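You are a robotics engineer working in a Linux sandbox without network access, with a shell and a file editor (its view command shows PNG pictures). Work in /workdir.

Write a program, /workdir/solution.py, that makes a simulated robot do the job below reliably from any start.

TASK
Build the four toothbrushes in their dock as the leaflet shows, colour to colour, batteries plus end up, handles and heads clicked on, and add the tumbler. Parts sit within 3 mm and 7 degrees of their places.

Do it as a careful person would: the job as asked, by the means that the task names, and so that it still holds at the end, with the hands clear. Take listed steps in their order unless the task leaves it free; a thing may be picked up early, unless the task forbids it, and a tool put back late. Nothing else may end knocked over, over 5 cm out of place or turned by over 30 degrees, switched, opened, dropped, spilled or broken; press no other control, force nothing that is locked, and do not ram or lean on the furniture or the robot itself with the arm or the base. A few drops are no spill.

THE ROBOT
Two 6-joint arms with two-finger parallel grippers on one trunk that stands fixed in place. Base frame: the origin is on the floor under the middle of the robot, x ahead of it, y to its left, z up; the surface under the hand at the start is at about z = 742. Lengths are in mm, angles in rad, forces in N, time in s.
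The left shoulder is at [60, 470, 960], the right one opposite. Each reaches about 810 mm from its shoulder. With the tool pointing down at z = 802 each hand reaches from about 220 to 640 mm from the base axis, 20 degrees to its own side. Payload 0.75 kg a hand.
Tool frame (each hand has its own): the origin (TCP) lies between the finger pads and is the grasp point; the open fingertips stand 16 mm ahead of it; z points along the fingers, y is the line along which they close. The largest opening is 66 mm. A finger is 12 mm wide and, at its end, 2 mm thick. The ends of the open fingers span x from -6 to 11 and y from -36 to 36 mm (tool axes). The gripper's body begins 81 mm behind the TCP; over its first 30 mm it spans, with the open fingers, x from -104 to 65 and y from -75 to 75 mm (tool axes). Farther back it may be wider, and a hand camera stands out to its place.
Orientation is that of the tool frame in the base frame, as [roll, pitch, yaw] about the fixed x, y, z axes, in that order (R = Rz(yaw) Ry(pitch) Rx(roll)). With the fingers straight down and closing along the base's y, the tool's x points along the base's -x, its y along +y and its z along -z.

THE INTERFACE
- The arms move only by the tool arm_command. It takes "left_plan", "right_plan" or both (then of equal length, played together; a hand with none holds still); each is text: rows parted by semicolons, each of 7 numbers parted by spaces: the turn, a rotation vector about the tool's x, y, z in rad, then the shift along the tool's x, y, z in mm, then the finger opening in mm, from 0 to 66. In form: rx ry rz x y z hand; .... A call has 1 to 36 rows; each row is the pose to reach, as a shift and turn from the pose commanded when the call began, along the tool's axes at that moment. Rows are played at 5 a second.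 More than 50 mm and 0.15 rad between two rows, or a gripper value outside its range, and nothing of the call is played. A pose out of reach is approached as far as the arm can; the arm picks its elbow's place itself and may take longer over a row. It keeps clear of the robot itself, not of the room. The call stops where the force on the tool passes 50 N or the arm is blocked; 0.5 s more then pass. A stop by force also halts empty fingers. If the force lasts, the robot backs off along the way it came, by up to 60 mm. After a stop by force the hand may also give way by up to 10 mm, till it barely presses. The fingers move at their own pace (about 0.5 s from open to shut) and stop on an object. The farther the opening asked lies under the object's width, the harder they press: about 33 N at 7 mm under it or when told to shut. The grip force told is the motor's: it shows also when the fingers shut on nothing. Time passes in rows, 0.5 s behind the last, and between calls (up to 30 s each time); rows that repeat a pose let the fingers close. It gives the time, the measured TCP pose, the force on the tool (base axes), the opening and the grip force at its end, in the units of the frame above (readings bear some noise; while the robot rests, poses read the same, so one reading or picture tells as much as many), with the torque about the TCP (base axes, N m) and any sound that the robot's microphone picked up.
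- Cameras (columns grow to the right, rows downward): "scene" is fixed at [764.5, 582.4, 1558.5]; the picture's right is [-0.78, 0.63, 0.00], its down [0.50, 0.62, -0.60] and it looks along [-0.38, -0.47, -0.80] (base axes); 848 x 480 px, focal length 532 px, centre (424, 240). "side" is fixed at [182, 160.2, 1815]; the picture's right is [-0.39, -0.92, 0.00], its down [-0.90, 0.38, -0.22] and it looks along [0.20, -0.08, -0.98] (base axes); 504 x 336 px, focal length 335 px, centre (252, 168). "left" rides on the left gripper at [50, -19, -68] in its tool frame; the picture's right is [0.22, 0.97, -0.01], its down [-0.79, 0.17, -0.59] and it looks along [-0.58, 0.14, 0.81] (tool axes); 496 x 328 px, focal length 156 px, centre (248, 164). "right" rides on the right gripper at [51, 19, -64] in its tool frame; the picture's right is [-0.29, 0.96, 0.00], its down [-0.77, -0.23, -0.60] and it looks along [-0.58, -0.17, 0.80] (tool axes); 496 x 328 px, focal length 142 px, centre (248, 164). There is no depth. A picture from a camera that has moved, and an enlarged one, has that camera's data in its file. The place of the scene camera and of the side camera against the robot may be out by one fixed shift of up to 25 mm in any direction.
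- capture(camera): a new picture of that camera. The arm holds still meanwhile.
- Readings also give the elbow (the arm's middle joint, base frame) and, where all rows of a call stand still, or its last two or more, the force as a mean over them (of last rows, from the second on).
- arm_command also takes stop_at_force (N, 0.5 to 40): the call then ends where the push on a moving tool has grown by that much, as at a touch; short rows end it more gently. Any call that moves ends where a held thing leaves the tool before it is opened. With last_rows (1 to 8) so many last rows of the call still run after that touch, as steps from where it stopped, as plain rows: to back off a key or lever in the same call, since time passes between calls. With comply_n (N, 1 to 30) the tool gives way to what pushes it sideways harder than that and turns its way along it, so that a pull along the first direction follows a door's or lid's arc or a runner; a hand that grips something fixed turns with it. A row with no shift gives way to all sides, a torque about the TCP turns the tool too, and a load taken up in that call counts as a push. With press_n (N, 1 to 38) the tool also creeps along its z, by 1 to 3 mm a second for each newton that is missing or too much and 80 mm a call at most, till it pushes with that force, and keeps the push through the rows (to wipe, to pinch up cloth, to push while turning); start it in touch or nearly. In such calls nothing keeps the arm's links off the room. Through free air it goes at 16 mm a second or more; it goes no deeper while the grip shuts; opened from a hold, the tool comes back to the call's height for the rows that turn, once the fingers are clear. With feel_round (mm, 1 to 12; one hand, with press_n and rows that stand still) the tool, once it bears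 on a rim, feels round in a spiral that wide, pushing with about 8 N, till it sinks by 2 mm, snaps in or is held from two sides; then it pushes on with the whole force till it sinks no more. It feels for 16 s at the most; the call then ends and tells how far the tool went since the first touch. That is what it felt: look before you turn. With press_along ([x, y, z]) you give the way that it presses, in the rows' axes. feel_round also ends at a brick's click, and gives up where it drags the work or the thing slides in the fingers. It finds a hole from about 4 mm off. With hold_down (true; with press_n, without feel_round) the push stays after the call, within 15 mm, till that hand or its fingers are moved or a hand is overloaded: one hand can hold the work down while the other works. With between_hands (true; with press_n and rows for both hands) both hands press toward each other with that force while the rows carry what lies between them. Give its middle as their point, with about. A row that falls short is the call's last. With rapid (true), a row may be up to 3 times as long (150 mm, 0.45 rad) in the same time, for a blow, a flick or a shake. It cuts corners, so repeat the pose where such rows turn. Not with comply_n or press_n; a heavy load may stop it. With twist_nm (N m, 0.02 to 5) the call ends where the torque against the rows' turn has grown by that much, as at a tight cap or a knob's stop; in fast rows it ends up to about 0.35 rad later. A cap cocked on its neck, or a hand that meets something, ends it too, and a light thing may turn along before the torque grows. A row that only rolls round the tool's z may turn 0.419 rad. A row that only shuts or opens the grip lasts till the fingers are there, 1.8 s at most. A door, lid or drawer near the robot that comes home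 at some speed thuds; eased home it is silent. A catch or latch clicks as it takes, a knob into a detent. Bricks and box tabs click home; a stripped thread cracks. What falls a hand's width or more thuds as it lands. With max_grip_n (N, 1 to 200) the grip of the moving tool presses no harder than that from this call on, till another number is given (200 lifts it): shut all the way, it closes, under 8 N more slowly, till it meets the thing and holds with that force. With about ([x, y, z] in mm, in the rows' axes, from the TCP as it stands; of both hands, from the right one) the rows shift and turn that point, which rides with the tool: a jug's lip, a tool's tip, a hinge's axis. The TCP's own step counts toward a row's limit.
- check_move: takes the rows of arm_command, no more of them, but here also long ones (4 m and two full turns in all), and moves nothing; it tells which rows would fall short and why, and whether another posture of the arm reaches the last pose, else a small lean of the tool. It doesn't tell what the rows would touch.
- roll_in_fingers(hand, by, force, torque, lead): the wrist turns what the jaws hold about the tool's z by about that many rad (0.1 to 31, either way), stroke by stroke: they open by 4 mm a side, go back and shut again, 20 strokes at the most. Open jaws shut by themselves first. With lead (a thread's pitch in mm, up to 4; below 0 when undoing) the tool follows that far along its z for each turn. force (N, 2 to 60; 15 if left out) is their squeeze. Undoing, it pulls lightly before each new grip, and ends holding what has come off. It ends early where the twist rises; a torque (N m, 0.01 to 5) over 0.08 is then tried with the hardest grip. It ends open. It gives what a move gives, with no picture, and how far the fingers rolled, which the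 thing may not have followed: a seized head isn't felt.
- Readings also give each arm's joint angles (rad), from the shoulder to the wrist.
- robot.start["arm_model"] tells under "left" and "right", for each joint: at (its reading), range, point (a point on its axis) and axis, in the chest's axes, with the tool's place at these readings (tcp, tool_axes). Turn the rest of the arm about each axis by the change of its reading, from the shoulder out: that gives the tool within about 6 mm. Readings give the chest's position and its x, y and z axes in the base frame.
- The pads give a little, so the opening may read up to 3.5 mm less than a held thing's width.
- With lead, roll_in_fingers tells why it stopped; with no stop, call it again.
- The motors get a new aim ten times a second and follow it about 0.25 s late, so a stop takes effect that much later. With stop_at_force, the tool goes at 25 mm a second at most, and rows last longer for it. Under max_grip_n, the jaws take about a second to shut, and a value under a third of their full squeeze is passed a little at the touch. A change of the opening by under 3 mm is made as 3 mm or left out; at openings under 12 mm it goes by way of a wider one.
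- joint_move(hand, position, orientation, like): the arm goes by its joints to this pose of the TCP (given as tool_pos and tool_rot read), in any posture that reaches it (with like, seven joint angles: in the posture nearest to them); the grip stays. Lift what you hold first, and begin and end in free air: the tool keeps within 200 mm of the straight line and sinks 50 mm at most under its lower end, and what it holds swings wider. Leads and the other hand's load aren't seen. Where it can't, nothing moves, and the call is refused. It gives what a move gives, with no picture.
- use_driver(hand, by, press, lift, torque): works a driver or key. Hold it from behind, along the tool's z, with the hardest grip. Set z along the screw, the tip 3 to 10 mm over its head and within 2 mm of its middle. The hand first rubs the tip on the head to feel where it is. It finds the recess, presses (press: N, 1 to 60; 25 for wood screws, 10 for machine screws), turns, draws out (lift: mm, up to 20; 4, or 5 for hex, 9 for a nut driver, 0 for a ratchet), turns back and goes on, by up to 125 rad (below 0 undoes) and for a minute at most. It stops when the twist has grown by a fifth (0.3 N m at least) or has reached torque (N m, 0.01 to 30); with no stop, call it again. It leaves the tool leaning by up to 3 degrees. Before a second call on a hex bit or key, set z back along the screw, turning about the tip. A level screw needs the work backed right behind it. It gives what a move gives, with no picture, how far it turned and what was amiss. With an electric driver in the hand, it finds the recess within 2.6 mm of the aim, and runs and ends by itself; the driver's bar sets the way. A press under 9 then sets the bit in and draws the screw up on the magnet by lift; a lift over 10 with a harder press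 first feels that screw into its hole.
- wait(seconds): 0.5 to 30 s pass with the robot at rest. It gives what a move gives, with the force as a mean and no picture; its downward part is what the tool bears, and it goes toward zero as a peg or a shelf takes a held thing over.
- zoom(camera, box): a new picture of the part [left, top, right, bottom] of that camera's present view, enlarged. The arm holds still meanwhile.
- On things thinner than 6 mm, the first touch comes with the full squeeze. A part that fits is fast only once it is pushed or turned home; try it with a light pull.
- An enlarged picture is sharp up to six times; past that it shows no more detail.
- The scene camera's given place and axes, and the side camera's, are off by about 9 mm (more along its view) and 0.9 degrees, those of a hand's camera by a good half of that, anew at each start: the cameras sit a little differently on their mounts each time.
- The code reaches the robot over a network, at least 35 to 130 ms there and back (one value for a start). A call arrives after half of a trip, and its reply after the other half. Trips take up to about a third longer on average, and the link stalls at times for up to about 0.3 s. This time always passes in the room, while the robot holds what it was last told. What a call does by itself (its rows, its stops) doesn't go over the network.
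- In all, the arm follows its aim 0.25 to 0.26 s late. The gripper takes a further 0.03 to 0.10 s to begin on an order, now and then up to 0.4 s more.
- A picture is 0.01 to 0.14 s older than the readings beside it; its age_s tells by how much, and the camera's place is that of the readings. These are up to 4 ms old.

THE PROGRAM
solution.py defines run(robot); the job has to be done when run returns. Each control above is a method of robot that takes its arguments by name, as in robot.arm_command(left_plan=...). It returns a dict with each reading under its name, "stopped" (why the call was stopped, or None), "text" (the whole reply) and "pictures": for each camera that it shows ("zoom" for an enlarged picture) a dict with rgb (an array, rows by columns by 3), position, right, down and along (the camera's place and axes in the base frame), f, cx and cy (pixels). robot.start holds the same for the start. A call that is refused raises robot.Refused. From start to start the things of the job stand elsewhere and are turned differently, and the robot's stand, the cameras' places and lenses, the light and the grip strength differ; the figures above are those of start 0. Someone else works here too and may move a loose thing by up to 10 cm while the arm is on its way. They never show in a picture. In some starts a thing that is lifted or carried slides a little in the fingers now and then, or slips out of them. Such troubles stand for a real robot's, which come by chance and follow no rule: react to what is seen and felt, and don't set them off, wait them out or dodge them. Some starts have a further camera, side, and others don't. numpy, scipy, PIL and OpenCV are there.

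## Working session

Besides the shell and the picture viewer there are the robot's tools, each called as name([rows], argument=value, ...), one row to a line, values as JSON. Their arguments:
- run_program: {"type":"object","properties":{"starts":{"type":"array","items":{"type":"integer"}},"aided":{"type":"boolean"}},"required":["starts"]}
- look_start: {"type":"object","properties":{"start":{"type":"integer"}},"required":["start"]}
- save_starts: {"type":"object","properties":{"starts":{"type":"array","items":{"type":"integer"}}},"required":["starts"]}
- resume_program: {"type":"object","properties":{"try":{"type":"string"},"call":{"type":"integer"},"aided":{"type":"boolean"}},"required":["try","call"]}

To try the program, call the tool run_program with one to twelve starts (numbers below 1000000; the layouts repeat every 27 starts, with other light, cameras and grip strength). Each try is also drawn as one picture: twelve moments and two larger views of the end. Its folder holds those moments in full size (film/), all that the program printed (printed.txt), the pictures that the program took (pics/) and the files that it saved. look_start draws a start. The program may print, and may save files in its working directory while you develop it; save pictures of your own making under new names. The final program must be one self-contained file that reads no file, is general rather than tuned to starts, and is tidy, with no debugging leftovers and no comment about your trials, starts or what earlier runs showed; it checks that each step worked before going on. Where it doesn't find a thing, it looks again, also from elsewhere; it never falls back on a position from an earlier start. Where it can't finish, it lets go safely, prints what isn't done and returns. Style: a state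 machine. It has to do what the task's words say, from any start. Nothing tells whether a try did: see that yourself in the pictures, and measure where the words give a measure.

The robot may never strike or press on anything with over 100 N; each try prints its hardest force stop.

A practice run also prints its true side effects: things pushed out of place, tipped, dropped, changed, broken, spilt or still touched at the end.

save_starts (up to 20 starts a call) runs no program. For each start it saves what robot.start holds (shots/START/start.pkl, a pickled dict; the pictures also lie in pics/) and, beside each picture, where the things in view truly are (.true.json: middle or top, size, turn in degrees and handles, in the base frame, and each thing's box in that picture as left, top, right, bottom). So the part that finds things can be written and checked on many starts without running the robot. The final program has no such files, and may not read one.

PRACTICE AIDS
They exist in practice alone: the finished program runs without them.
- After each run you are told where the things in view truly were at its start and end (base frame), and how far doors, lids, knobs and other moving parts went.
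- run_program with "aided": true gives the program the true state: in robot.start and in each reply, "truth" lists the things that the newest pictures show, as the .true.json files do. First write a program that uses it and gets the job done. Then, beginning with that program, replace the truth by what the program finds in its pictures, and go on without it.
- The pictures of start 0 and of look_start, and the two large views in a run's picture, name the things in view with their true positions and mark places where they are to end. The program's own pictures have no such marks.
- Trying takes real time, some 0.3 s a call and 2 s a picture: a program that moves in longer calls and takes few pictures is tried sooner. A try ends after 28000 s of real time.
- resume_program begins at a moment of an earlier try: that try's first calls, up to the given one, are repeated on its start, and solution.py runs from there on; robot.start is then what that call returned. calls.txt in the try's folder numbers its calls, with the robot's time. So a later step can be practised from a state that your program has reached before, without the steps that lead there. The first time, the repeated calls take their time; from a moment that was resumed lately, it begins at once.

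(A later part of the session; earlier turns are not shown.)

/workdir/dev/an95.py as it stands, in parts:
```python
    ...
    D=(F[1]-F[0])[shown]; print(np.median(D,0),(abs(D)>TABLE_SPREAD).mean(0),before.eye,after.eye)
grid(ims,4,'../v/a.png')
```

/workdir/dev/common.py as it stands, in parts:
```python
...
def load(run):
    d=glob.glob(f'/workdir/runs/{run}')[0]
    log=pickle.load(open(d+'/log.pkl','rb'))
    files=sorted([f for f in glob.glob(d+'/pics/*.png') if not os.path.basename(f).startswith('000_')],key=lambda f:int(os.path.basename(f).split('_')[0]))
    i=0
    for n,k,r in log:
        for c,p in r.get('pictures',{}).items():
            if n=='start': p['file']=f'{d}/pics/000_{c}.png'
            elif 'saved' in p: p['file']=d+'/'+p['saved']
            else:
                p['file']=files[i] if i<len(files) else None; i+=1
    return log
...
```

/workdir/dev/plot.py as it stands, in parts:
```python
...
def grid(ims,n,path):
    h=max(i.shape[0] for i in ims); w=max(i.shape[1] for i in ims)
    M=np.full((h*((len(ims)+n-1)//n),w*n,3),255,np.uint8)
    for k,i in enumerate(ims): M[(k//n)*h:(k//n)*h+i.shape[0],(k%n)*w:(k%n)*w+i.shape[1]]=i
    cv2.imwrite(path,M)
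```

run_program(starts=[26,27,28,83,84,85,86,87,88,89,90,91])

```text
start 26: the program ran to its end; ended at 1016 s after 716 calls; force stops 0; side effects: none; picture: runs/033_start26/film.png
truly, at the start (base frame, mm): toothbrush dock middle [439.0, -121.0, 751.0], turned -22.0 degrees; orange battery barrel middle [464.0, 118.0, 756.0], turned -114.0 degrees; battery middle [583.0, 220.0, 759.0], turned 75.0 degrees; green battery barrel middle [452.0, 6.0, 756.0], turned 117.0 degrees; battery middle [547.0, 89.0, 759.0], turned 82.0 degrees; purple battery barrel middle [413.0, 221.0, 756.0], turned -98.0 degrees; battery middle [599.0, 158.0, 759.0], turned 140.0 degrees; blue battery barrel middle [588.0, 451.0, 756.0], turned 99.0 degrees; battery middle [307.0, 340.0, 759.0], turned -7.0 degrees; rinsing tumbler middle [600.0, -40.0, 771.0], turned -69.0 degrees; orange motor handle middle [360.0, -491.0, 746.0], turned -160.0 degrees; orange brush head middle [286.0, -238.0, 781.0], turned -93.0 degrees; green motor handle middle [482.0, -385.0, 746.0], turned 145.0 degrees; green brush head middle [267.0, -311.0, 781.0], turned -81.0 degrees; purple motor handle middle [534.0, -270.0, 746.0], turned 78.0 degrees; purple brush head middle [284.0, -284.0, 781.0], turned -102.0 degrees
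truly, at the end (base frame, mm): toothbrush dock middle [438.0, -121.0, 751.0], turned -22.0 degrees; orange battery barrel middle [339.0, -82.0, 771.0], turned -78.0 degrees; battery middle [386.0, -99.0, 782.0], turned 17.0 degrees; green battery barrel middle [387.0, -99.0, 771.0], turned 73.0 degrees; battery middle [479.0, -138.0, 782.0], turned 23.0 degrees; purple battery barrel middle [433.0, -119.0, 771.0], turned 172.0 degrees; battery middle [433.0, -119.0, 782.0], turned 152.0 degrees; blue battery barrel middle [479.0, -138.0, 771.0], turned 29.0 degrees; battery middle [339.0, -82.0, 782.0], turned -134.0 degrees; rinsing tumbler middle [535.0, -159.0, 786.0], turned -42.0 degrees; orange motor handle middle [339.0, -82.0, 831.0], turned 162.0 degrees; orange brush head middle [339.0, -83.0, 895.0], turned -22.0 degrees; green motor handle middle [387.0, -99.0, 831.0], turned 154.0 degrees; green brush head middle [386.0, -101.0, 894.0], turned -21.0 degrees; purple motor handle middle [433.0, -119.0, 831.0], turned -159.0 degrees; purple brush head middle [433.0, -120.0, 894.0], turned -23.0 degrees
All four toothbrushes and the tumbler are in the dock.

start 27: the program ran to its end; ended at 1081 s after 773 calls; force stops 0; side effects: none; picture: runs/033_start27/film.png
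truly, at the start (base frame, mm): toothbrush dock middle [366.0, -22.0, 759.0], turned -81.0 degrees; orange battery barrel middle [258.0, 176.0, 764.0], turned 24.0 degrees; battery middle [618.0, 312.0, 768.0], turned -140.0 degrees; green battery barrel middle [312.0, 230.0, 764.0], turned -35.0 degrees; battery middle [366.0, 389.0, 768.0], turned 170.0 degrees; purple battery barrel middle [237.0, 447.0, 764.0], turned 21.0 degrees; battery middle [479.0, 9.0, 768.0], turned -65.0 degrees; blue battery barrel middle [570.0, 445.0, 764.0], turned 138.0 degrees; battery middle [398.0, 266.0, 768.0], turned 128.0 degrees; rinsing tumbler middle [474.0, 111.0, 780.0], turned 51.0 degrees; orange motor handle middle [484.0, -225.0, 754.0], turned -170.0 degrees; orange brush head middle [331.0, -275.0, 791.0], turned -109.0 degrees; green motor handle middle [560.0, -149.0, 754.0], turned -104.0 degrees; green brush head middle [330.0, -243.0, 791.0], turned -104.0 degrees; purple motor handle middle [555.0, -351.0, 754.0], turned 158.0 degrees; purple brush head middle [317.0, -355.0, 791.0], turned -110.0 degrees
truly, at the end (base frame, mm): toothbrush dock middle [366.0, -21.0, 759.0], turned -81.0 degrees; orange battery barrel middle [350.0, 91.0, 781.0], turned 100.0 degrees; battery middle [357.0, 37.0, 792.0], turned 149.0 degrees; green battery barrel middle [358.0, 38.0, 781.0], turned -63.0 degrees; battery middle [349.0, 91.0, 792.0], turned 158.0 degrees; purple battery barrel middle [366.0, -15.0, 781.0], turned -111.0 degrees; battery middle [374.0, -68.0, 792.0], turned -98.0 degrees; blue battery barrel middle [374.0, -68.0, 781.0], turned 128.0 degrees; battery middle [365.0, -14.0, 792.0], turned 161.0 degrees; rinsing tumbler middle [382.0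, -129.0, 797.0], turned 96.0 degrees; orange motor handle middle [350.0, 91.0, 844.0], turned -166.0 degrees; orange brush head middle [348.0, 90.0, 912.0], turned -81.0 degrees; green motor handle middle [358.0, 38.0, 844.0], turned -168.0 degrees; green brush head middle [356.0, 37.0, 912.0], turned -80.0 degrees; purple motor handle middle [366.0, -15.0, 844.0], turned 176.0 degrees; purple brush head middle [364.0, -15.0, 912.0], turned -81.0 degrees
Setback: the fingers did not close on the purple barrel
Setback: the purple barrel is not seen where it was
All four toothbrushes and the tumbler are in the dock.

start 28: the program ran to its end; ended at 1229 s after 823 calls; force stops 0; side effects: none; picture: runs/033_start28/film.png
truly, at the start (base frame, mm): toothbrush dock middle [385.0, -59.0, 758.0], turned -103.0 degrees; orange battery barrel middle [466.0, 140.0, 763.0], turned 57.0 degrees; battery middle [388.0, 187.0, 766.0], turned 1.0 degrees; green battery barrel middle [351.0, 410.0, 763.0], turned 35.0 degrees; battery middle [629.0, 255.0, 766.0], turned -106.0 degrees; purple battery barrel middle [378.0, 327.0, 763.0], turned 49.0 degrees; battery middle [563.0, -4.0, 766.0], turned 174.0 degrees; blue battery barrel middle [483.0, 365.0, 763.0], turned -37.0 degrees; battery middle [336.0, 171.0, 766.0], turned -38.0 degrees; rinsing tumbler middle [524.0, -229.0, 778.0], turned 101.0 degrees; orange motor handle middle [442.0, -537.0, 754.0], turned -52.0 degrees; orange brush head middle [286.0, -325.0, 788.0], turned -62.0 degrees; green motor handle middle [606.0, -352.0, 754.0], turned -92.0 degrees; green brush head middle [269.0, -291.0, 788.0], turned -58.0 degrees; purple motor handle middle [516.0, -116.0, 754.0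], turned 81.0 degrees; purple brush head middle [347.0, -356.0, 788.0], turned -65.0 degrees
truly, at the end (base frame, mm): toothbrush dock middle [384.0, -58.0, 758.0], turned -103.0 degrees; orange battery barrel middle [407.0, 43.0, 778.0], turned -51.0 degrees; battery middle [396.0, -5.0, 789.0], turned -66.0 degrees; green battery barrel middle [396.0, -5.0, 778.0], turned -139.0 degrees; battery middle [385.0, -53.0, 789.0], turned -149.0 degrees; purple battery barrel middle [385.0, -53.0, 778.0], turned -100.0 degrees; battery middle [375.0, -101.0, 789.0], turned -104.0 degrees; blue battery barrel middle [375.0, -101.0, 778.0], turned -161.0 degrees; battery middle [406.0, 43.0, 789.0], turned -111.0 degrees; rinsing tumbler middle [362.0, -156.0, 793.0], turned -135.0 degrees; orange motor handle middle [407.0, 43.0, 837.0], turned 180.0 degrees; orange brush head middle [405.0, 43.0, 899.0], turned -101.0 degrees; green motor handle middle [396.0, -5.0, 837.0], turned -54.0 degrees; green brush head middle [394.0, -5.0, 899.0], turned -102.0 degrees; purple motor handle middle [385.0, -53.0, 837.0], turned 163.0 degrees; purple brush head middle [384.0, -53.0, 899.0], turned -104.0 degrees
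Setback: the right arm stopped: stopped in row 7 (right hand): the held thing left the tool; the commanded pose is now the measured one
All four toothbrushes and the tumbler are in the dock.

start 83: the program ran to its end; ended at 1161 s after 739 calls; force stops 0; side effects: none; picture: runs/033_start83/film.png
truly, at the start (base frame, mm): toothbrush dock middle [402.0, 121.0, 755.0], turned -170.0 degrees; orange battery barrel middle [226.0, 470.0, 759.0], turned -132.0 degrees; battery middle [202.0, 571.0, 762.0], turned 111.0 degrees; green battery barrel middle [565.0, 477.0, 759.0], turned 7.0 degrees; battery middle [548.0, 214.0, 762.0], turned 160.0 degrees; purple battery barrel middle [401.0, 263.0, 759.0], turned 73.0 degrees; battery middle [283.0, 296.0, 762.0], turned 58.0 degrees; blue battery barrel middle [448.0, 200.0, 759.0], turned 47.0 degrees; battery middle [257.0, 180.0, 762.0], turned -126.0 degrees; rinsing tumbler middle [291.0, 345.0, 774.0], turned -155.0 degrees; orange motor handle middle [453.0, -130.0, 750.0], turned 16.0 degrees; orange brush head middle [314.0, -191.0, 784.0], turned -92.0 degrees; green motor handle middle [535.0, 4.0, 750.0], turned -3.0 degrees; green brush head middle [317.0, -89.0, 784.0], turned -92.0 degrees; purple motor handle middle [480.0, 261.0, 750.0], turned 128.0 degrees; purple brush head middle [315.0, -140.0, 784.0], turned -92.0 degrees
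truly, at the end (base frame, mm): toothbrush dock middle [402.0, 121.0, 755.0], turned -170.0 degrees; orange battery barrel middle [502.0, 140.0, 774.0], turned -107.0 degrees; battery middle [501.0, 140.0, 784.0], turned -163.0 degrees; green battery barrel middle [454.0, 131.0, 774.0], turned 115.0 degrees; battery middle [454.0, 131.0, 784.0], turned 174.0 degrees; purple battery barrel middle [407.0, 122.0, 774.0], turned 75.0 degrees; battery middle [407.0, 122.0, 784.0], turned -51.0 degrees; blue battery barrel middle [360.0, 114.0, 774.0], turned 74.0 degrees; battery middle [360.0, 114.0, 784.0], turned -94.0 degrees; rinsing tumbler middle [304.0, 103.0, 788.0], turned 18.0 degrees; orange motor handle middle [502.0, 140.0, 831.0], turned -85.0 degrees; orange brush head middle [501.0, 142.0, 892.0], turned -171.0 degrees; green motor handle middle [454.0, 131.0, 831.0], turned 122.0 degrees; green brush head middle [453.0, 132.0, 892.0], turned -169.0 degrees; purple motor handle middle [407.0, 122.0, 831.0], turned 60.0 degrees; purple brush head middle [407.0, 123.0, 892.0], turned -168.0 degrees
Setback: the left arm stopped: stopped in row 4 (left hand): the held thing left the tool; the commanded pose is now the measured one
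All four toothbrushes and the tumbler are in the dock.

start 84: the program ran to its end; ended at 1306 s after 888 calls; force stops 0; side effects: none; picture: runs/033_start84/film.png
truly, at the start (base frame, mm): toothbrush dock middle [352.0, 118.0, 764.0], turned -86.0 degrees; orange battery barrel middle [420.0, 589.0, 769.0], turned 10.0 degrees; battery middle [453.0, 511.0, 772.0], turned -136.0 degrees; green battery barrel middle [283.0, 23.0, 769.0], turned -59.0 degrees; battery middle [473.0, 253.0, 772.0], turned -63.0 degrees; purple battery barrel middle [563.0, 361.0, 769.0], turned -13.0 degrees; battery middle [420.0, 253.0, 772.0], turned 16.0 degrees; blue battery barrel middle [263.0, 497.0, 769.0], turned -124.0 degrees; battery middle [444.0, 40.0, 772.0], turned -126.0 degrees; rinsing tumbler middle [534.0, 133.0, 785.0], turned -59.0 degrees; orange motor handle middle [539.0, -49.0, 758.0], turned -176.0 degrees; orange brush head middle [269.0, -217.0, 796.0], turned -133.0 degrees; green motor handle middle [622.0, -245.0, 758.0], turned -96.0 degrees; green brush head middle [329.0, -126.0, 796.0], turned -114.0 degrees; purple motor handle middle [388.0, -273.0, 758.0], turned -159.0 degrees; purple brush head middle [222.0, -242.0, 796.0], turned -138.0 degrees
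truly, at the end (base frame, mm): toothbrush dock middle [352.0, 118.0, 764.0], turned -86.0 degrees; orange battery barrel middle [344.0, 233.0, 786.0], turned -81.0 degrees; battery middle [344.0, 233.0, 797.0], turned 168.0 degrees; green battery barrel middle [347.0, 178.0, 786.0], turned -120.0 degrees; battery middle [352.0, 125.0, 797.0], turned -107.0 degrees; purple battery barrel middle [352.0, 124.0, 786.0], turned -82.0 degrees; battery middle [356.0, 69.0, 797.0], turned 46.0 degrees; blue battery barrel middle [355.0, 69.0, 786.0], turned -61.0 degrees; rinsing tumbler middle [361.0, 6.0, 802.0], turned 32.0 degrees; orange motor handle middle [344.0, 233.0, 851.0], turned -134.0 degrees; orange brush head middle [342.0, 232.0, 920.0], turned -87.0 degrees; green motor handle middle [347.0, 178.0, 851.0], turned 76.0 degrees; green brush head middle [345.0, 178.0, 920.0], turned -86.0 degrees; purple motor handle middle [352.0, 124.0, 851.0], turned -150.0 degrees; purple brush head middle [350.0, 124.0, 920.0], turned -88.0 degrees; blue motor handle middle [355.0, 69.0, 851.0], turned -68.0 degrees
Setback: the orange head cannot be brought there as it is held
Setback: the orange head cannot be brought there as it is held
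All four toothbrushes and the tumbler are in the dock.

start 85: the program ran to its end; ended at 1085 s after 744 calls; force stops 0; side effects: none; picture: runs/033_start85/film.png
truly, at the start (base frame, mm): toothbrush dock middle [359.0, -80.0, 761.0], turned -100.0 degrees; orange battery barrel middle [448.0, 338.0, 766.0], turned -82.0 degrees; battery middle [363.0, 281.0, 770.0], turned -9.0 degrees; green battery barrel middle [467.0, -106.0, 766.0], turned -118.0 degrees; battery middle [444.0, 279.0, 770.0], turned 168.0 degrees; purple battery barrel middle [555.0, 122.0, 766.0], turned -79.0 degrees; battery middle [524.0, -67.0, 770.0], turned 21.0 degrees; blue battery barrel middle [596.0, 311.0, 766.0], turned 102.0 degrees; battery middle [356.0, 246.0, 770.0], turned 174.0 degrees; rinsing tumbler middle [440.0, -209.0, 783.0], turned 89.0 degrees; orange motor handle middle [494.0, -322.0, 755.0], turned 1.0 degrees; orange brush head middle [231.0, -319.0, 794.0], turned -95.0 degrees; green motor handle middle [405.0, -444.0, 755.0], turned -136.0 degrees; green brush head middle [262.0, -410.0, 794.0], turned -45.0 degrees; purple motor handle middle [457.0, -1.0, 755.0], turned 28.0 degrees; purple brush head middle [236.0, -360.0, 794.0], turned -88.0 degrees
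truly, at the end (base frame, mm): toothbrush dock middle [359.0, -80.0, 761.0], turned -100.0 degrees; orange battery barrel middle [380.0, 36.0, 784.0], turned 165.0 degrees; battery middle [360.0, -74.0, 796.0], turned 40.0 degrees; green battery barrel middle [370.0, -19.0, 784.0], turned -84.0 degrees; battery middle [351.0, -129.0, 796.0], turned -93.0 degrees; purple battery barrel middle [360.0, -74.0, 784.0], turned -121.0 degrees; battery middle [370.0, -19.0, 796.0], turned 67.0 degrees; blue battery barrel middle [350.0, -129.0, 784.0], turned 129.0 degrees; battery middle [380.0, 36.0, 796.0], turned 171.0 degrees; rinsing tumbler middle [339.0, -193.0, 800.0], turned 59.0 degrees; orange motor handle middle [380.0, 36.0, 850.0], turned -179.0 degrees; orange brush head middle [378.0, 36.0, 921.0], turned -100.0 degrees; green motor handle middle [370.0, -19.0, 850.0], turned 173.0 degrees; green brush head middle [368.0, -18.0, 921.0], turned -99.0 degrees; purple motor handle middle [360.0, -74.0, 850.0], turned 144.0 degrees; purple brush head middle [358.0, -73.0, 921.0], turned -101.0 degrees
All four toothbrushes and the tumbler are in the dock.

start 86: the program ran to its end; ended at 1130 s after 810 calls; force stops 0; side effects: none; picture: runs/033_start86/film.png
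truly, at the start (base frame, mm): toothbrush dock middle [337.0, -2.0, 763.0], turned -73.0 degrees; orange battery barrel middle [299.0, 183.0, 768.0], turned -32.0 degrees; battery middle [528.0, 183.0, 771.0], turned 156.0 degrees; green battery barrel middle [446.0, 140.0, 768.0], turned -13.0 degrees; battery middle [311.0, 286.0, 771.0], turned -34.0 degrees; purple battery barrel middle [366.0, 238.0, 768.0], turned 133.0 degrees; battery middle [450.0, 53.0, 771.0], turned -12.0 degrees; blue battery barrel middle [380.0, 437.0, 768.0], turned 145.0 degrees; battery middle [271.0, 346.0, 771.0], turned 92.0 degrees; rinsing tumbler middle [497.0, 120.0, 783.0], turned 38.0 degrees; orange motor handle middle [576.0, -30.0, 757.0], turned 123.0 degrees; orange brush head middle [396.0, -288.0, 794.0], turned -100.0 degrees; green motor handle middle [550.0, -119.0, 757.0], turned -166.0 degrees; green brush head middle [436.0, -253.0, 794.0], turned -117.0 degrees; purple motor handle middle [469.0, -85.0, 757.0], turned 136.0 degrees; purple brush head middle [395.0, -336.0, 794.0], turned -95.0 degrees
truly, at the end (base frame, mm): toothbrush dock middle [337.0, -2.0, 763.0], turned -73.0 degrees; orange battery barrel middle [305.0, 103.0, 783.0], turned -55.0 degrees; battery middle [334.0, 3.0, 795.0], turned 171.0 degrees; green battery barrel middle [320.0, 53.0, 783.0], turned -55.0 degrees; battery middle [320.0, 53.0, 795.0], turned -117.0 degrees; purple battery barrel middle [335.0, 4.0, 783.0], turned 106.0 degrees; battery middle [350.0, -46.0, 795.0], turned -43.0 degrees; blue battery barrel middle [350.0, -46.0, 783.0], turned -159.0 degrees; battery middle [305.0, 103.0, 795.0], turned 162.0 degrees; rinsing tumbler middle [367.0, -104.0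, 799.0], turned 112.0 degrees; orange motor handle middle [305.0, 103.0, 845.0], turned 60.0 degrees; orange brush head middle [303.0, 102.0, 911.0], turned -72.0 degrees; green motor handle middle [320.0, 53.0, 845.0], turned -165.0 degrees; green brush head middle [318.0, 53.0, 911.0], turned -71.0 degrees; purple motor handle middle [335.0, 4.0, 845.0], turned -63.0 degrees; purple brush head middle [333.0, 3.0, 911.0], turned -73.0 degrees
All four toothbrushes and the tumbler are in the dock.

start 87: the program ran to its end; ended at 1052 s after 724 calls; force stops 0; side effects: none; picture: runs/033_start87/film.png
truly, at the start (base frame, mm): toothbrush dock middle [346.0, 33.0, 751.0], turned 94.0 degrees; orange battery barrel middle [472.0, 169.0, 757.0], turned 42.0 degrees; battery middle [306.0, 459.0, 760.0], turned 177.0 degrees; green battery barrel middle [578.0, 261.0, 757.0], turned 171.0 degrees; battery middle [521.0, 169.0, 760.0], turned 79.0 degrees; purple battery barrel middle [235.0, 270.0, 757.0], turned 90.0 degrees; battery middle [500.0, 120.0, 760.0], turned 62.0 degrees; blue battery barrel middle [526.0, 359.0, 757.0], turned 4.0 degrees; battery middle [618.0, 369.0, 760.0], turned -163.0 degrees; rinsing tumbler middle [407.0, 277.0, 773.0], turned -90.0 degrees; orange motor handle middle [640.0, -329.0, 746.0], turned 58.0 degrees; orange brush head middle [367.0, -299.0, 783.0], turned -53.0 degrees; green motor handle middle [464.0, -198.0, 746.0], turned 14.0 degrees; green brush head middle [312.0, -223.0, 783.0], turned -53.0 degrees; purple motor handle middle [442.0, 38.0, 746.0], turned -154.0 degrees; purple brush head middle [340.0, -261.0, 783.0], turned -53.0 degrees
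truly, at the end (base frame, mm): toothbrush dock middle [346.0, 33.0, 751.0], turned 94.0 degrees; orange battery barrel middle [354.0, -85.0, 774.0], turned -77.0 degrees; battery middle [354.0, -85.0, 786.0], turned -145.0 degrees; green battery barrel middle [351.0, -29.0, 774.0], turned 124.0 degrees; battery middle [346.0, 27.0, 786.0], turned 50.0 degrees; purple battery barrel middle [347.0, 27.0, 774.0], turned -163.0 degrees; battery middle [343.0, 82.0, 786.0], turned 32.0 degrees; blue battery barrel middle [343.0, 82.0, 774.0], turned -54.0 degrees; battery middle [351.0, -30.0, 786.0], turned 133.0 degrees; rinsing tumbler middle [338.0, 146.0, 790.0], turned -44.0 degrees; orange motor handle middle [354.0, -85.0, 840.0], turned -45.0 degrees; orange brush head middle [357.0, -84.0, 911.0], turned 94.0 degrees; green motor handle middle [351.0, -29.0, 840.0], turned -45.0 degrees; green brush head middle [353.0, -29.0, 911.0], turned 94.0 degrees; purple motor handle middle [347.0, 27.0, 840.0], turned -149.0 degrees; purple brush head middle [349.0, 27.0, 911.0], turned 93.0 degrees
All four toothbrushes and the tumbler are in the dock.

start 88: the program ran to its end; ended at 1148 s after 798 calls; force stops 0; side effects: none; picture: runs/033_start88/film.png
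truly, at the start (base frame, mm): toothbrush dock middle [411.0, -27.0, 757.0], turned 29.0 degrees; orange battery barrel middle [356.0, 478.0, 762.0], turned 169.0 degrees; battery middle [487.0, 132.0, 765.0], turned -157.0 degrees; green battery barrel middle [584.0, 447.0, 762.0], turned 23.0 degrees; battery middle [486.0, 255.0, 765.0], turned 116.0 degrees; purple battery barrel middle [235.0, 174.0, 762.0], turned -67.0 degrees; battery middle [442.0, 131.0, 765.0], turned -165.0 degrees; blue battery barrel middle [279.0, 393.0, 762.0], turned 39.0 degrees; battery middle [512.0, 368.0, 765.0], turned 161.0 degrees; rinsing tumbler middle [356.0, 208.0, 777.0], turned 34.0 degrees; orange motor handle middle [426.0, -365.0, 751.0], turned 157.0 degrees; orange brush head middle [274.0, -277.0, 788.0], turned -81.0 degrees; green motor handle middle [568.0, -267.0, 751.0], turned -30.0 degrees; green brush head middle [265.0, -378.0, 788.0], turned -83.0 degrees; purple motor handle middle [291.0, 97.0, 751.0], turned -88.0 degrees; purple brush head middle [265.0, -336.0, 788.0], turned -95.0 degrees
truly, at the end (base frame, mm): toothbrush dock middle [411.0, -27.0, 757.0], turned 29.0 degrees; orange battery barrel middle [315.0, -81.0, 778.0], turned -122.0 degrees; green battery barrel middle [360.0, -56.0, 778.0], turned 82.0 degrees; battery middle [314.0, -81.0, 789.0], turned 140.0 degrees; purple battery barrel middle [406.0, -30.0, 778.0], turned 74.0 degrees; blue battery barrel middle [452.0, -5.0, 778.0], turned 128.0 degrees; battery middle [360.0, -56.0, 789.0], turned 142.0 degrees; rinsing tumbler middle [504.0, 25.0, 793.0], turned 92.0 degrees; orange motor handle middle [315.0, -81.0, 840.0], turned 147.0 degrees; orange brush head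 middle [316.0, -82.0, 907.0], turned 29.0 degrees; green motor handle middle [360.0, -56.0, 840.0], turned -57.0 degrees; green brush head middle [361.0, -57.0, 906.0], turned 29.0 degrees; purple motor handle middle [406.0, -30.0, 840.0], turned -178.0 degrees; purple brush head middle [407.0, -32.0, 907.0], turned 28.0 degrees; blue motor handle middle [452.0, -5.0, 840.0], turned -73.0 degrees; blue brush head middle [452.0, -7.0, 906.0], turned 28.0 degrees
Setback: the dock stands the other way round
All four toothbrushes and the tumbler are in the dock.

start 89: the program ran to its end; ended at 1084 s after 757 calls; force stops 0; side effects: none; picture: runs/033_start89/film.png
truly, at the start (base frame, mm): toothbrush dock middle [302.0, 23.0, 766.0], turned -95.0 degrees; orange battery barrel middle [223.0, 282.0, 771.0], turned 174.0 degrees; battery middle [261.0, 476.0, 774.0], turned -3.0 degrees; green battery barrel middle [510.0, 254.0, 771.0], turned 92.0 degrees; battery middle [406.0, 160.0, 774.0], turned 21.0 degrees; purple battery barrel middle [392.0, 510.0, 771.0], turned 73.0 degrees; battery middle [480.0, 127.0, 774.0], turned -158.0 degrees; blue battery barrel middle [459.0, 171.0, 771.0], turned 68.0 degrees; battery middle [335.0, 261.0, 774.0], turned -146.0 degrees; rinsing tumbler middle [555.0, -33.0, 786.0], turned -174.0 degrees; orange motor handle middle [429.0, 35.0, 761.0], turned 53.0 degrees; orange brush head middle [238.0, -276.0, 796.0], turned -110.0 degrees; green motor handle middle [466.0, -99.0, 761.0], turned -128.0 degrees; green brush head middle [262.0, -227.0, 796.0], turned -66.0 degrees; purple motor handle middle [361.0, -308.0, 761.0], turned 59.0 degrees; purple brush head middle [228.0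, -329.0, 796.0], turned -121.0 degrees
truly, at the end (base frame, mm): toothbrush dock middle [302.0, 24.0, 766.0], turned -95.0 degrees; orange battery barrel middle [312.0, 130.0, 786.0], turned -104.0 degrees; battery middle [312.0, 130.0, 797.0], turned 42.0 degrees; green battery barrel middle [307.0, 79.0, 786.0], turned 48.0 degrees; battery middle [299.0, -22.0, 797.0], turned 17.0 degrees; purple battery barrel middle [302.0, 29.0, 786.0], turned -7.0 degrees; battery middle [303.0, 29.0, 797.0], turned 166.0 degrees; blue battery barrel middle [299.0, -21.0, 786.0], turned 26.0 degrees; battery middle [308.0, 79.0, 797.0], turned -178.0 degrees; rinsing tumbler middle [293.0, -80.0, 801.0], turned -65.0 degrees; orange motor handle middle [312.0, 129.0, 846.0], turned 82.0 degrees; orange brush head middle [310.0, 130.0, 910.0], turned -94.0 degrees; green motor handle middle [307.0, 79.0, 846.0], turned -159.0 degrees; green brush head middle [305.0, 80.0, 910.0], turned -94.0 degrees; purple motor handle middle [302.0, 29.0, 846.0], turned -83.0 degrees; purple brush head middle [301.0, 30.0, 910.0], turned -95.0 degrees
All four toothbrushes and the tumbler are in the dock.

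start 90: the program ran to its end; ended at 1033 s after 742 calls; force stops 0; side effects: none; picture: runs/033_start90/film.png
truly, at the start (base frame, mm): toothbrush dock middle [335.0, -19.0, 761.0], turned -97.0 degrees; orange battery barrel middle [667.0, 251.0, 766.0], turned -43.0 degrees; battery middle [443.0, 462.0, 769.0], turned 70.0 degrees; green battery barrel middle [320.0, 321.0, 766.0], turned 130.0 degrees; battery middle [336.0, 470.0, 769.0], turned 93.0 degrees; purple battery barrel middle [420.0, 168.0, 766.0], turned 2.0 degrees; battery middle [543.0, 212.0, 769.0], turned -76.0 degrees; blue battery barrel middle [500.0, 199.0, 766.0], turned 42.0 degrees; battery middle [297.0, 210.0, 769.0], turned -112.0 degrees; rinsing tumbler middle [519.0, 39.0, 781.0], turned -122.0 degrees; orange motor handle middle [480.0, -311.0, 756.0], turned -108.0 degrees; orange brush head middle [222.0, -270.0, 792.0], turned -73.0 degrees; green motor handle middle [346.0, -418.0, 756.0], turned -145.0 degrees; green brush head middle [257.0, -364.0, 792.0], turned -67.0 degrees; purple motor handle middle [453.0, -47.0, 756.0], turned 57.0 degrees; purple brush head middle [221.0, -213.0, 792.0], turned -83.0 degrees
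truly, at the end (base frame, mm): toothbrush dock middle [335.0, -19.0, 761.0], turned -97.0 degrees; orange battery barrel middle [348.0, 86.0, 781.0], turned -107.0 degrees; battery middle [342.0, 35.0, 792.0], turned -6.0 degrees; green battery barrel middle [342.0, 36.0, 781.0], turned -11.0 degrees; purple battery barrel middle [336.0, -14.0, 781.0], turned -68.0 degrees; battery middle [329.0, -63.0, 792.0], turned -62.0 degrees; blue battery barrel middle [330.0, -63.0, 781.0], turned -72.0 degrees; battery middle [336.0, -14.0, 792.0], turned -49.0 degrees; rinsing tumbler middle [322.0, -121.0, 796.0], turned -47.0 degrees; orange motor handle middle [348.0, 86.0, 841.0], turned -169.0 degrees; orange brush head middle [347.0, 86.0, 905.0], turned -95.0 degrees; green motor handle middle [342.0, 36.0, 841.0], turned -177.0 degrees; green brush head middle [340.0, 36.0, 904.0], turned -97.0 degrees; purple motor handle middle [336.0, -14.0, 841.0], turned 65.0 degrees; purple brush head middle [334.0, -13.0, 904.0], turned -98.0 degrees; blue motor handle middle [330.0, -63.0, 841.0], turned -42.0 degrees
All four toothbrushes and the tumbler are in the dock.

start 91: the program ran to its end; ended at 1191 s after 770 calls; force stops 0; side effects: none; picture: runs/033_start91/film.png
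truly, at the start (base frame, mm): toothbrush dock middle [375.0, -112.0, 752.0], turned -82.0 degrees; orange battery barrel middle [234.0, 390.0, 758.0], turned 137.0 degrees; battery middle [262.0, 208.0, 761.0], turned -31.0 degrees; green battery barrel middle [520.0, 150.0, 758.0], turned 138.0 degrees; battery middle [577.0, 346.0, 761.0], turned -4.0 degrees; purple battery barrel middle [291.0, 94.0, 758.0], turned 76.0 degrees; battery middle [412.0, 251.0, 761.0], turned 99.0 degrees; blue battery barrel middle [337.0, 328.0, 758.0], turned -90.0 degrees; battery middle [365.0, 247.0, 761.0], turned -69.0 degrees; rinsing tumbler middle [533.0, 17.0, 774.0], turned -9.0 degrees; orange motor handle middle [547.0, -212.0, 747.0], turned -95.0 degrees; orange brush head middle [304.0, -431.0, 784.0], turned -130.0 degrees; green motor handle middle [505.0, -390.0, 747.0], turned 89.0 degrees; green brush head middle [361.0, -368.0, 784.0], turned -128.0 degrees; purple motor handle middle [533.0, -112.0, 747.0], turned -94.0 degrees; purple brush head middle [279.0, -449.0, 784.0], turned -122.0 degrees
truly, at the end (base frame, mm): toothbrush dock middle [375.0, -112.0, 752.0], turned -82.0 degrees; orange battery barrel middle [360.0, 2.0, 774.0], turned 176.0 degrees; green battery barrel middle [367.0, -52.0, 774.0], turned 96.0 degrees; battery middle [367.0, -52.0, 786.0], turned -91.0 degrees; purple battery barrel middle [375.0, -106.0, 774.0], turned 96.0 degrees; battery middle [382.0, -160.0, 786.0], turned -161.0 degrees; blue battery barrel middle [383.0, -160.0, 774.0], turned -22.0 degrees; battery middle [375.0, -106.0, 786.0], turned 168.0 degrees; rinsing tumbler middle [391.0, -223.0, 791.0], turned 64.0 degrees; orange motor handle middle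 [360.0, 2.0, 839.0], turned -174.0 degrees; orange brush head middle [358.0, 2.0, 909.0], turned -81.0 degrees; green motor handle middle [367.0, -52.0, 839.0], turned 163.0 degrees; green brush head middle [365.0, -52.0, 909.0], turned -82.0 degrees; purple motor handle middle [375.0, -106.0, 839.0], turned 147.0 degrees; purple brush head middle [373.0, -106.0, 909.0], turned -82.0 degrees; blue motor handle middle [383.0, -160.0, 839.0], turned -26.0 degrees
All four toothbrushes and the tumbler are in the dock.
```

```bash
cd /workdir && ls runs/033_start26 runs/033_start26/film; ls runs/033_start26/pics | tail -12; tail -n 3 runs/033_start26/calls.txt; python -c "
import cv2,glob
for f in sorted(glob.glob('runs/033_start26/film/*.png'))[-4:]: print(f,cv2.imread(f).shape)"
```

```text
runs/033_start26:
calls.txt
film
film.png
pics
printed.txt
solution.py

runs/033_start26/film:
00_0s.png
01_47s.png
02_97s.png
03_130s.png
04_185s.png
05_253s.png
06_350s.png
07_481s.png
08_662s.png
09_774s.png
10_905s.png
11_1016s.png
762_zoom.json
762_zoom.png
763_zoom.json
763_zoom.png
765_zoom.json
765_zoom.png
766_zoom.json
766_zoom.png
768_zoom.json
768_zoom.png
769_zoom.json
769_zoom.png
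714 1011.6 s zoom
715 1011.8 s zoom
716 1015.9 s arm_command
runs/033_start26/film/08_662s.png (400, 640, 3)
runs/033_start26/film/09_774s.png (400, 640, 3)
runs/033_start26/film/10_905s.png (400, 640, 3)
runs/033_start26/film/11_1016s.png (400, 640, 3)
```

View /workdir/runs/033_start26/film.png

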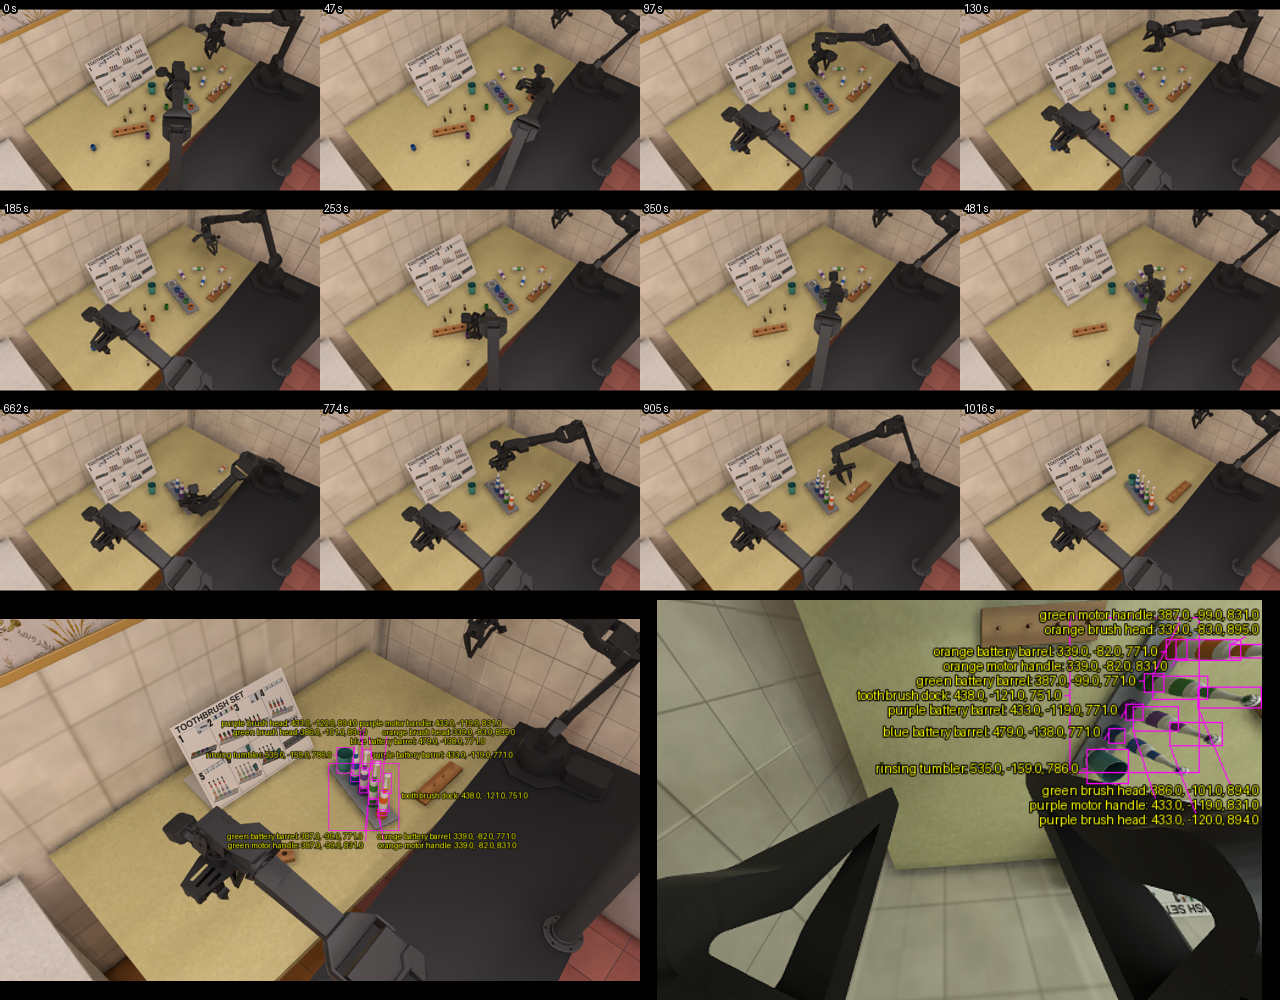

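```bash
cd /workdir/dev && cat > ends.py <<'EOF'
"""ends.py run-prefix: last review views (dock as seen for the blue head, and the blue head itself)"""
from common import *
ims=[]
for d in sorted(glob.glob(f'/workdir/runs/{sys.argv[1]}_*'),key=lambda d:int(d.split('start')[1])):
    F=sorted(glob.glob(d+'/pics/*.png'),key=lambda f:int(os.path.basename(f).split('_')[0]))
    for k in (-10,-9):
        im=cv2.resize(cv2.imread(F[k]),(330,218),interpolation=cv2.INTER_AREA); cv2.putText(im,d.split('start')[1],(5,20),0,.7,(255,255,255),2); ims.append(im)
grid(ims,6,'../v/a.png')
EOF
python ends.py 033; python - <<'EOF'
from common import *
F=sorted(glob.glob('/workdir/runs/033_start26/film/*.png'))
grid([cv2.resize(cv2.imread(F[k])[120:360,150:510],None,fx=1.3,fy=1.3) for k in (4,5,6,7)],4,'../v/b.png')
EOF
```

```text
(no output)
```

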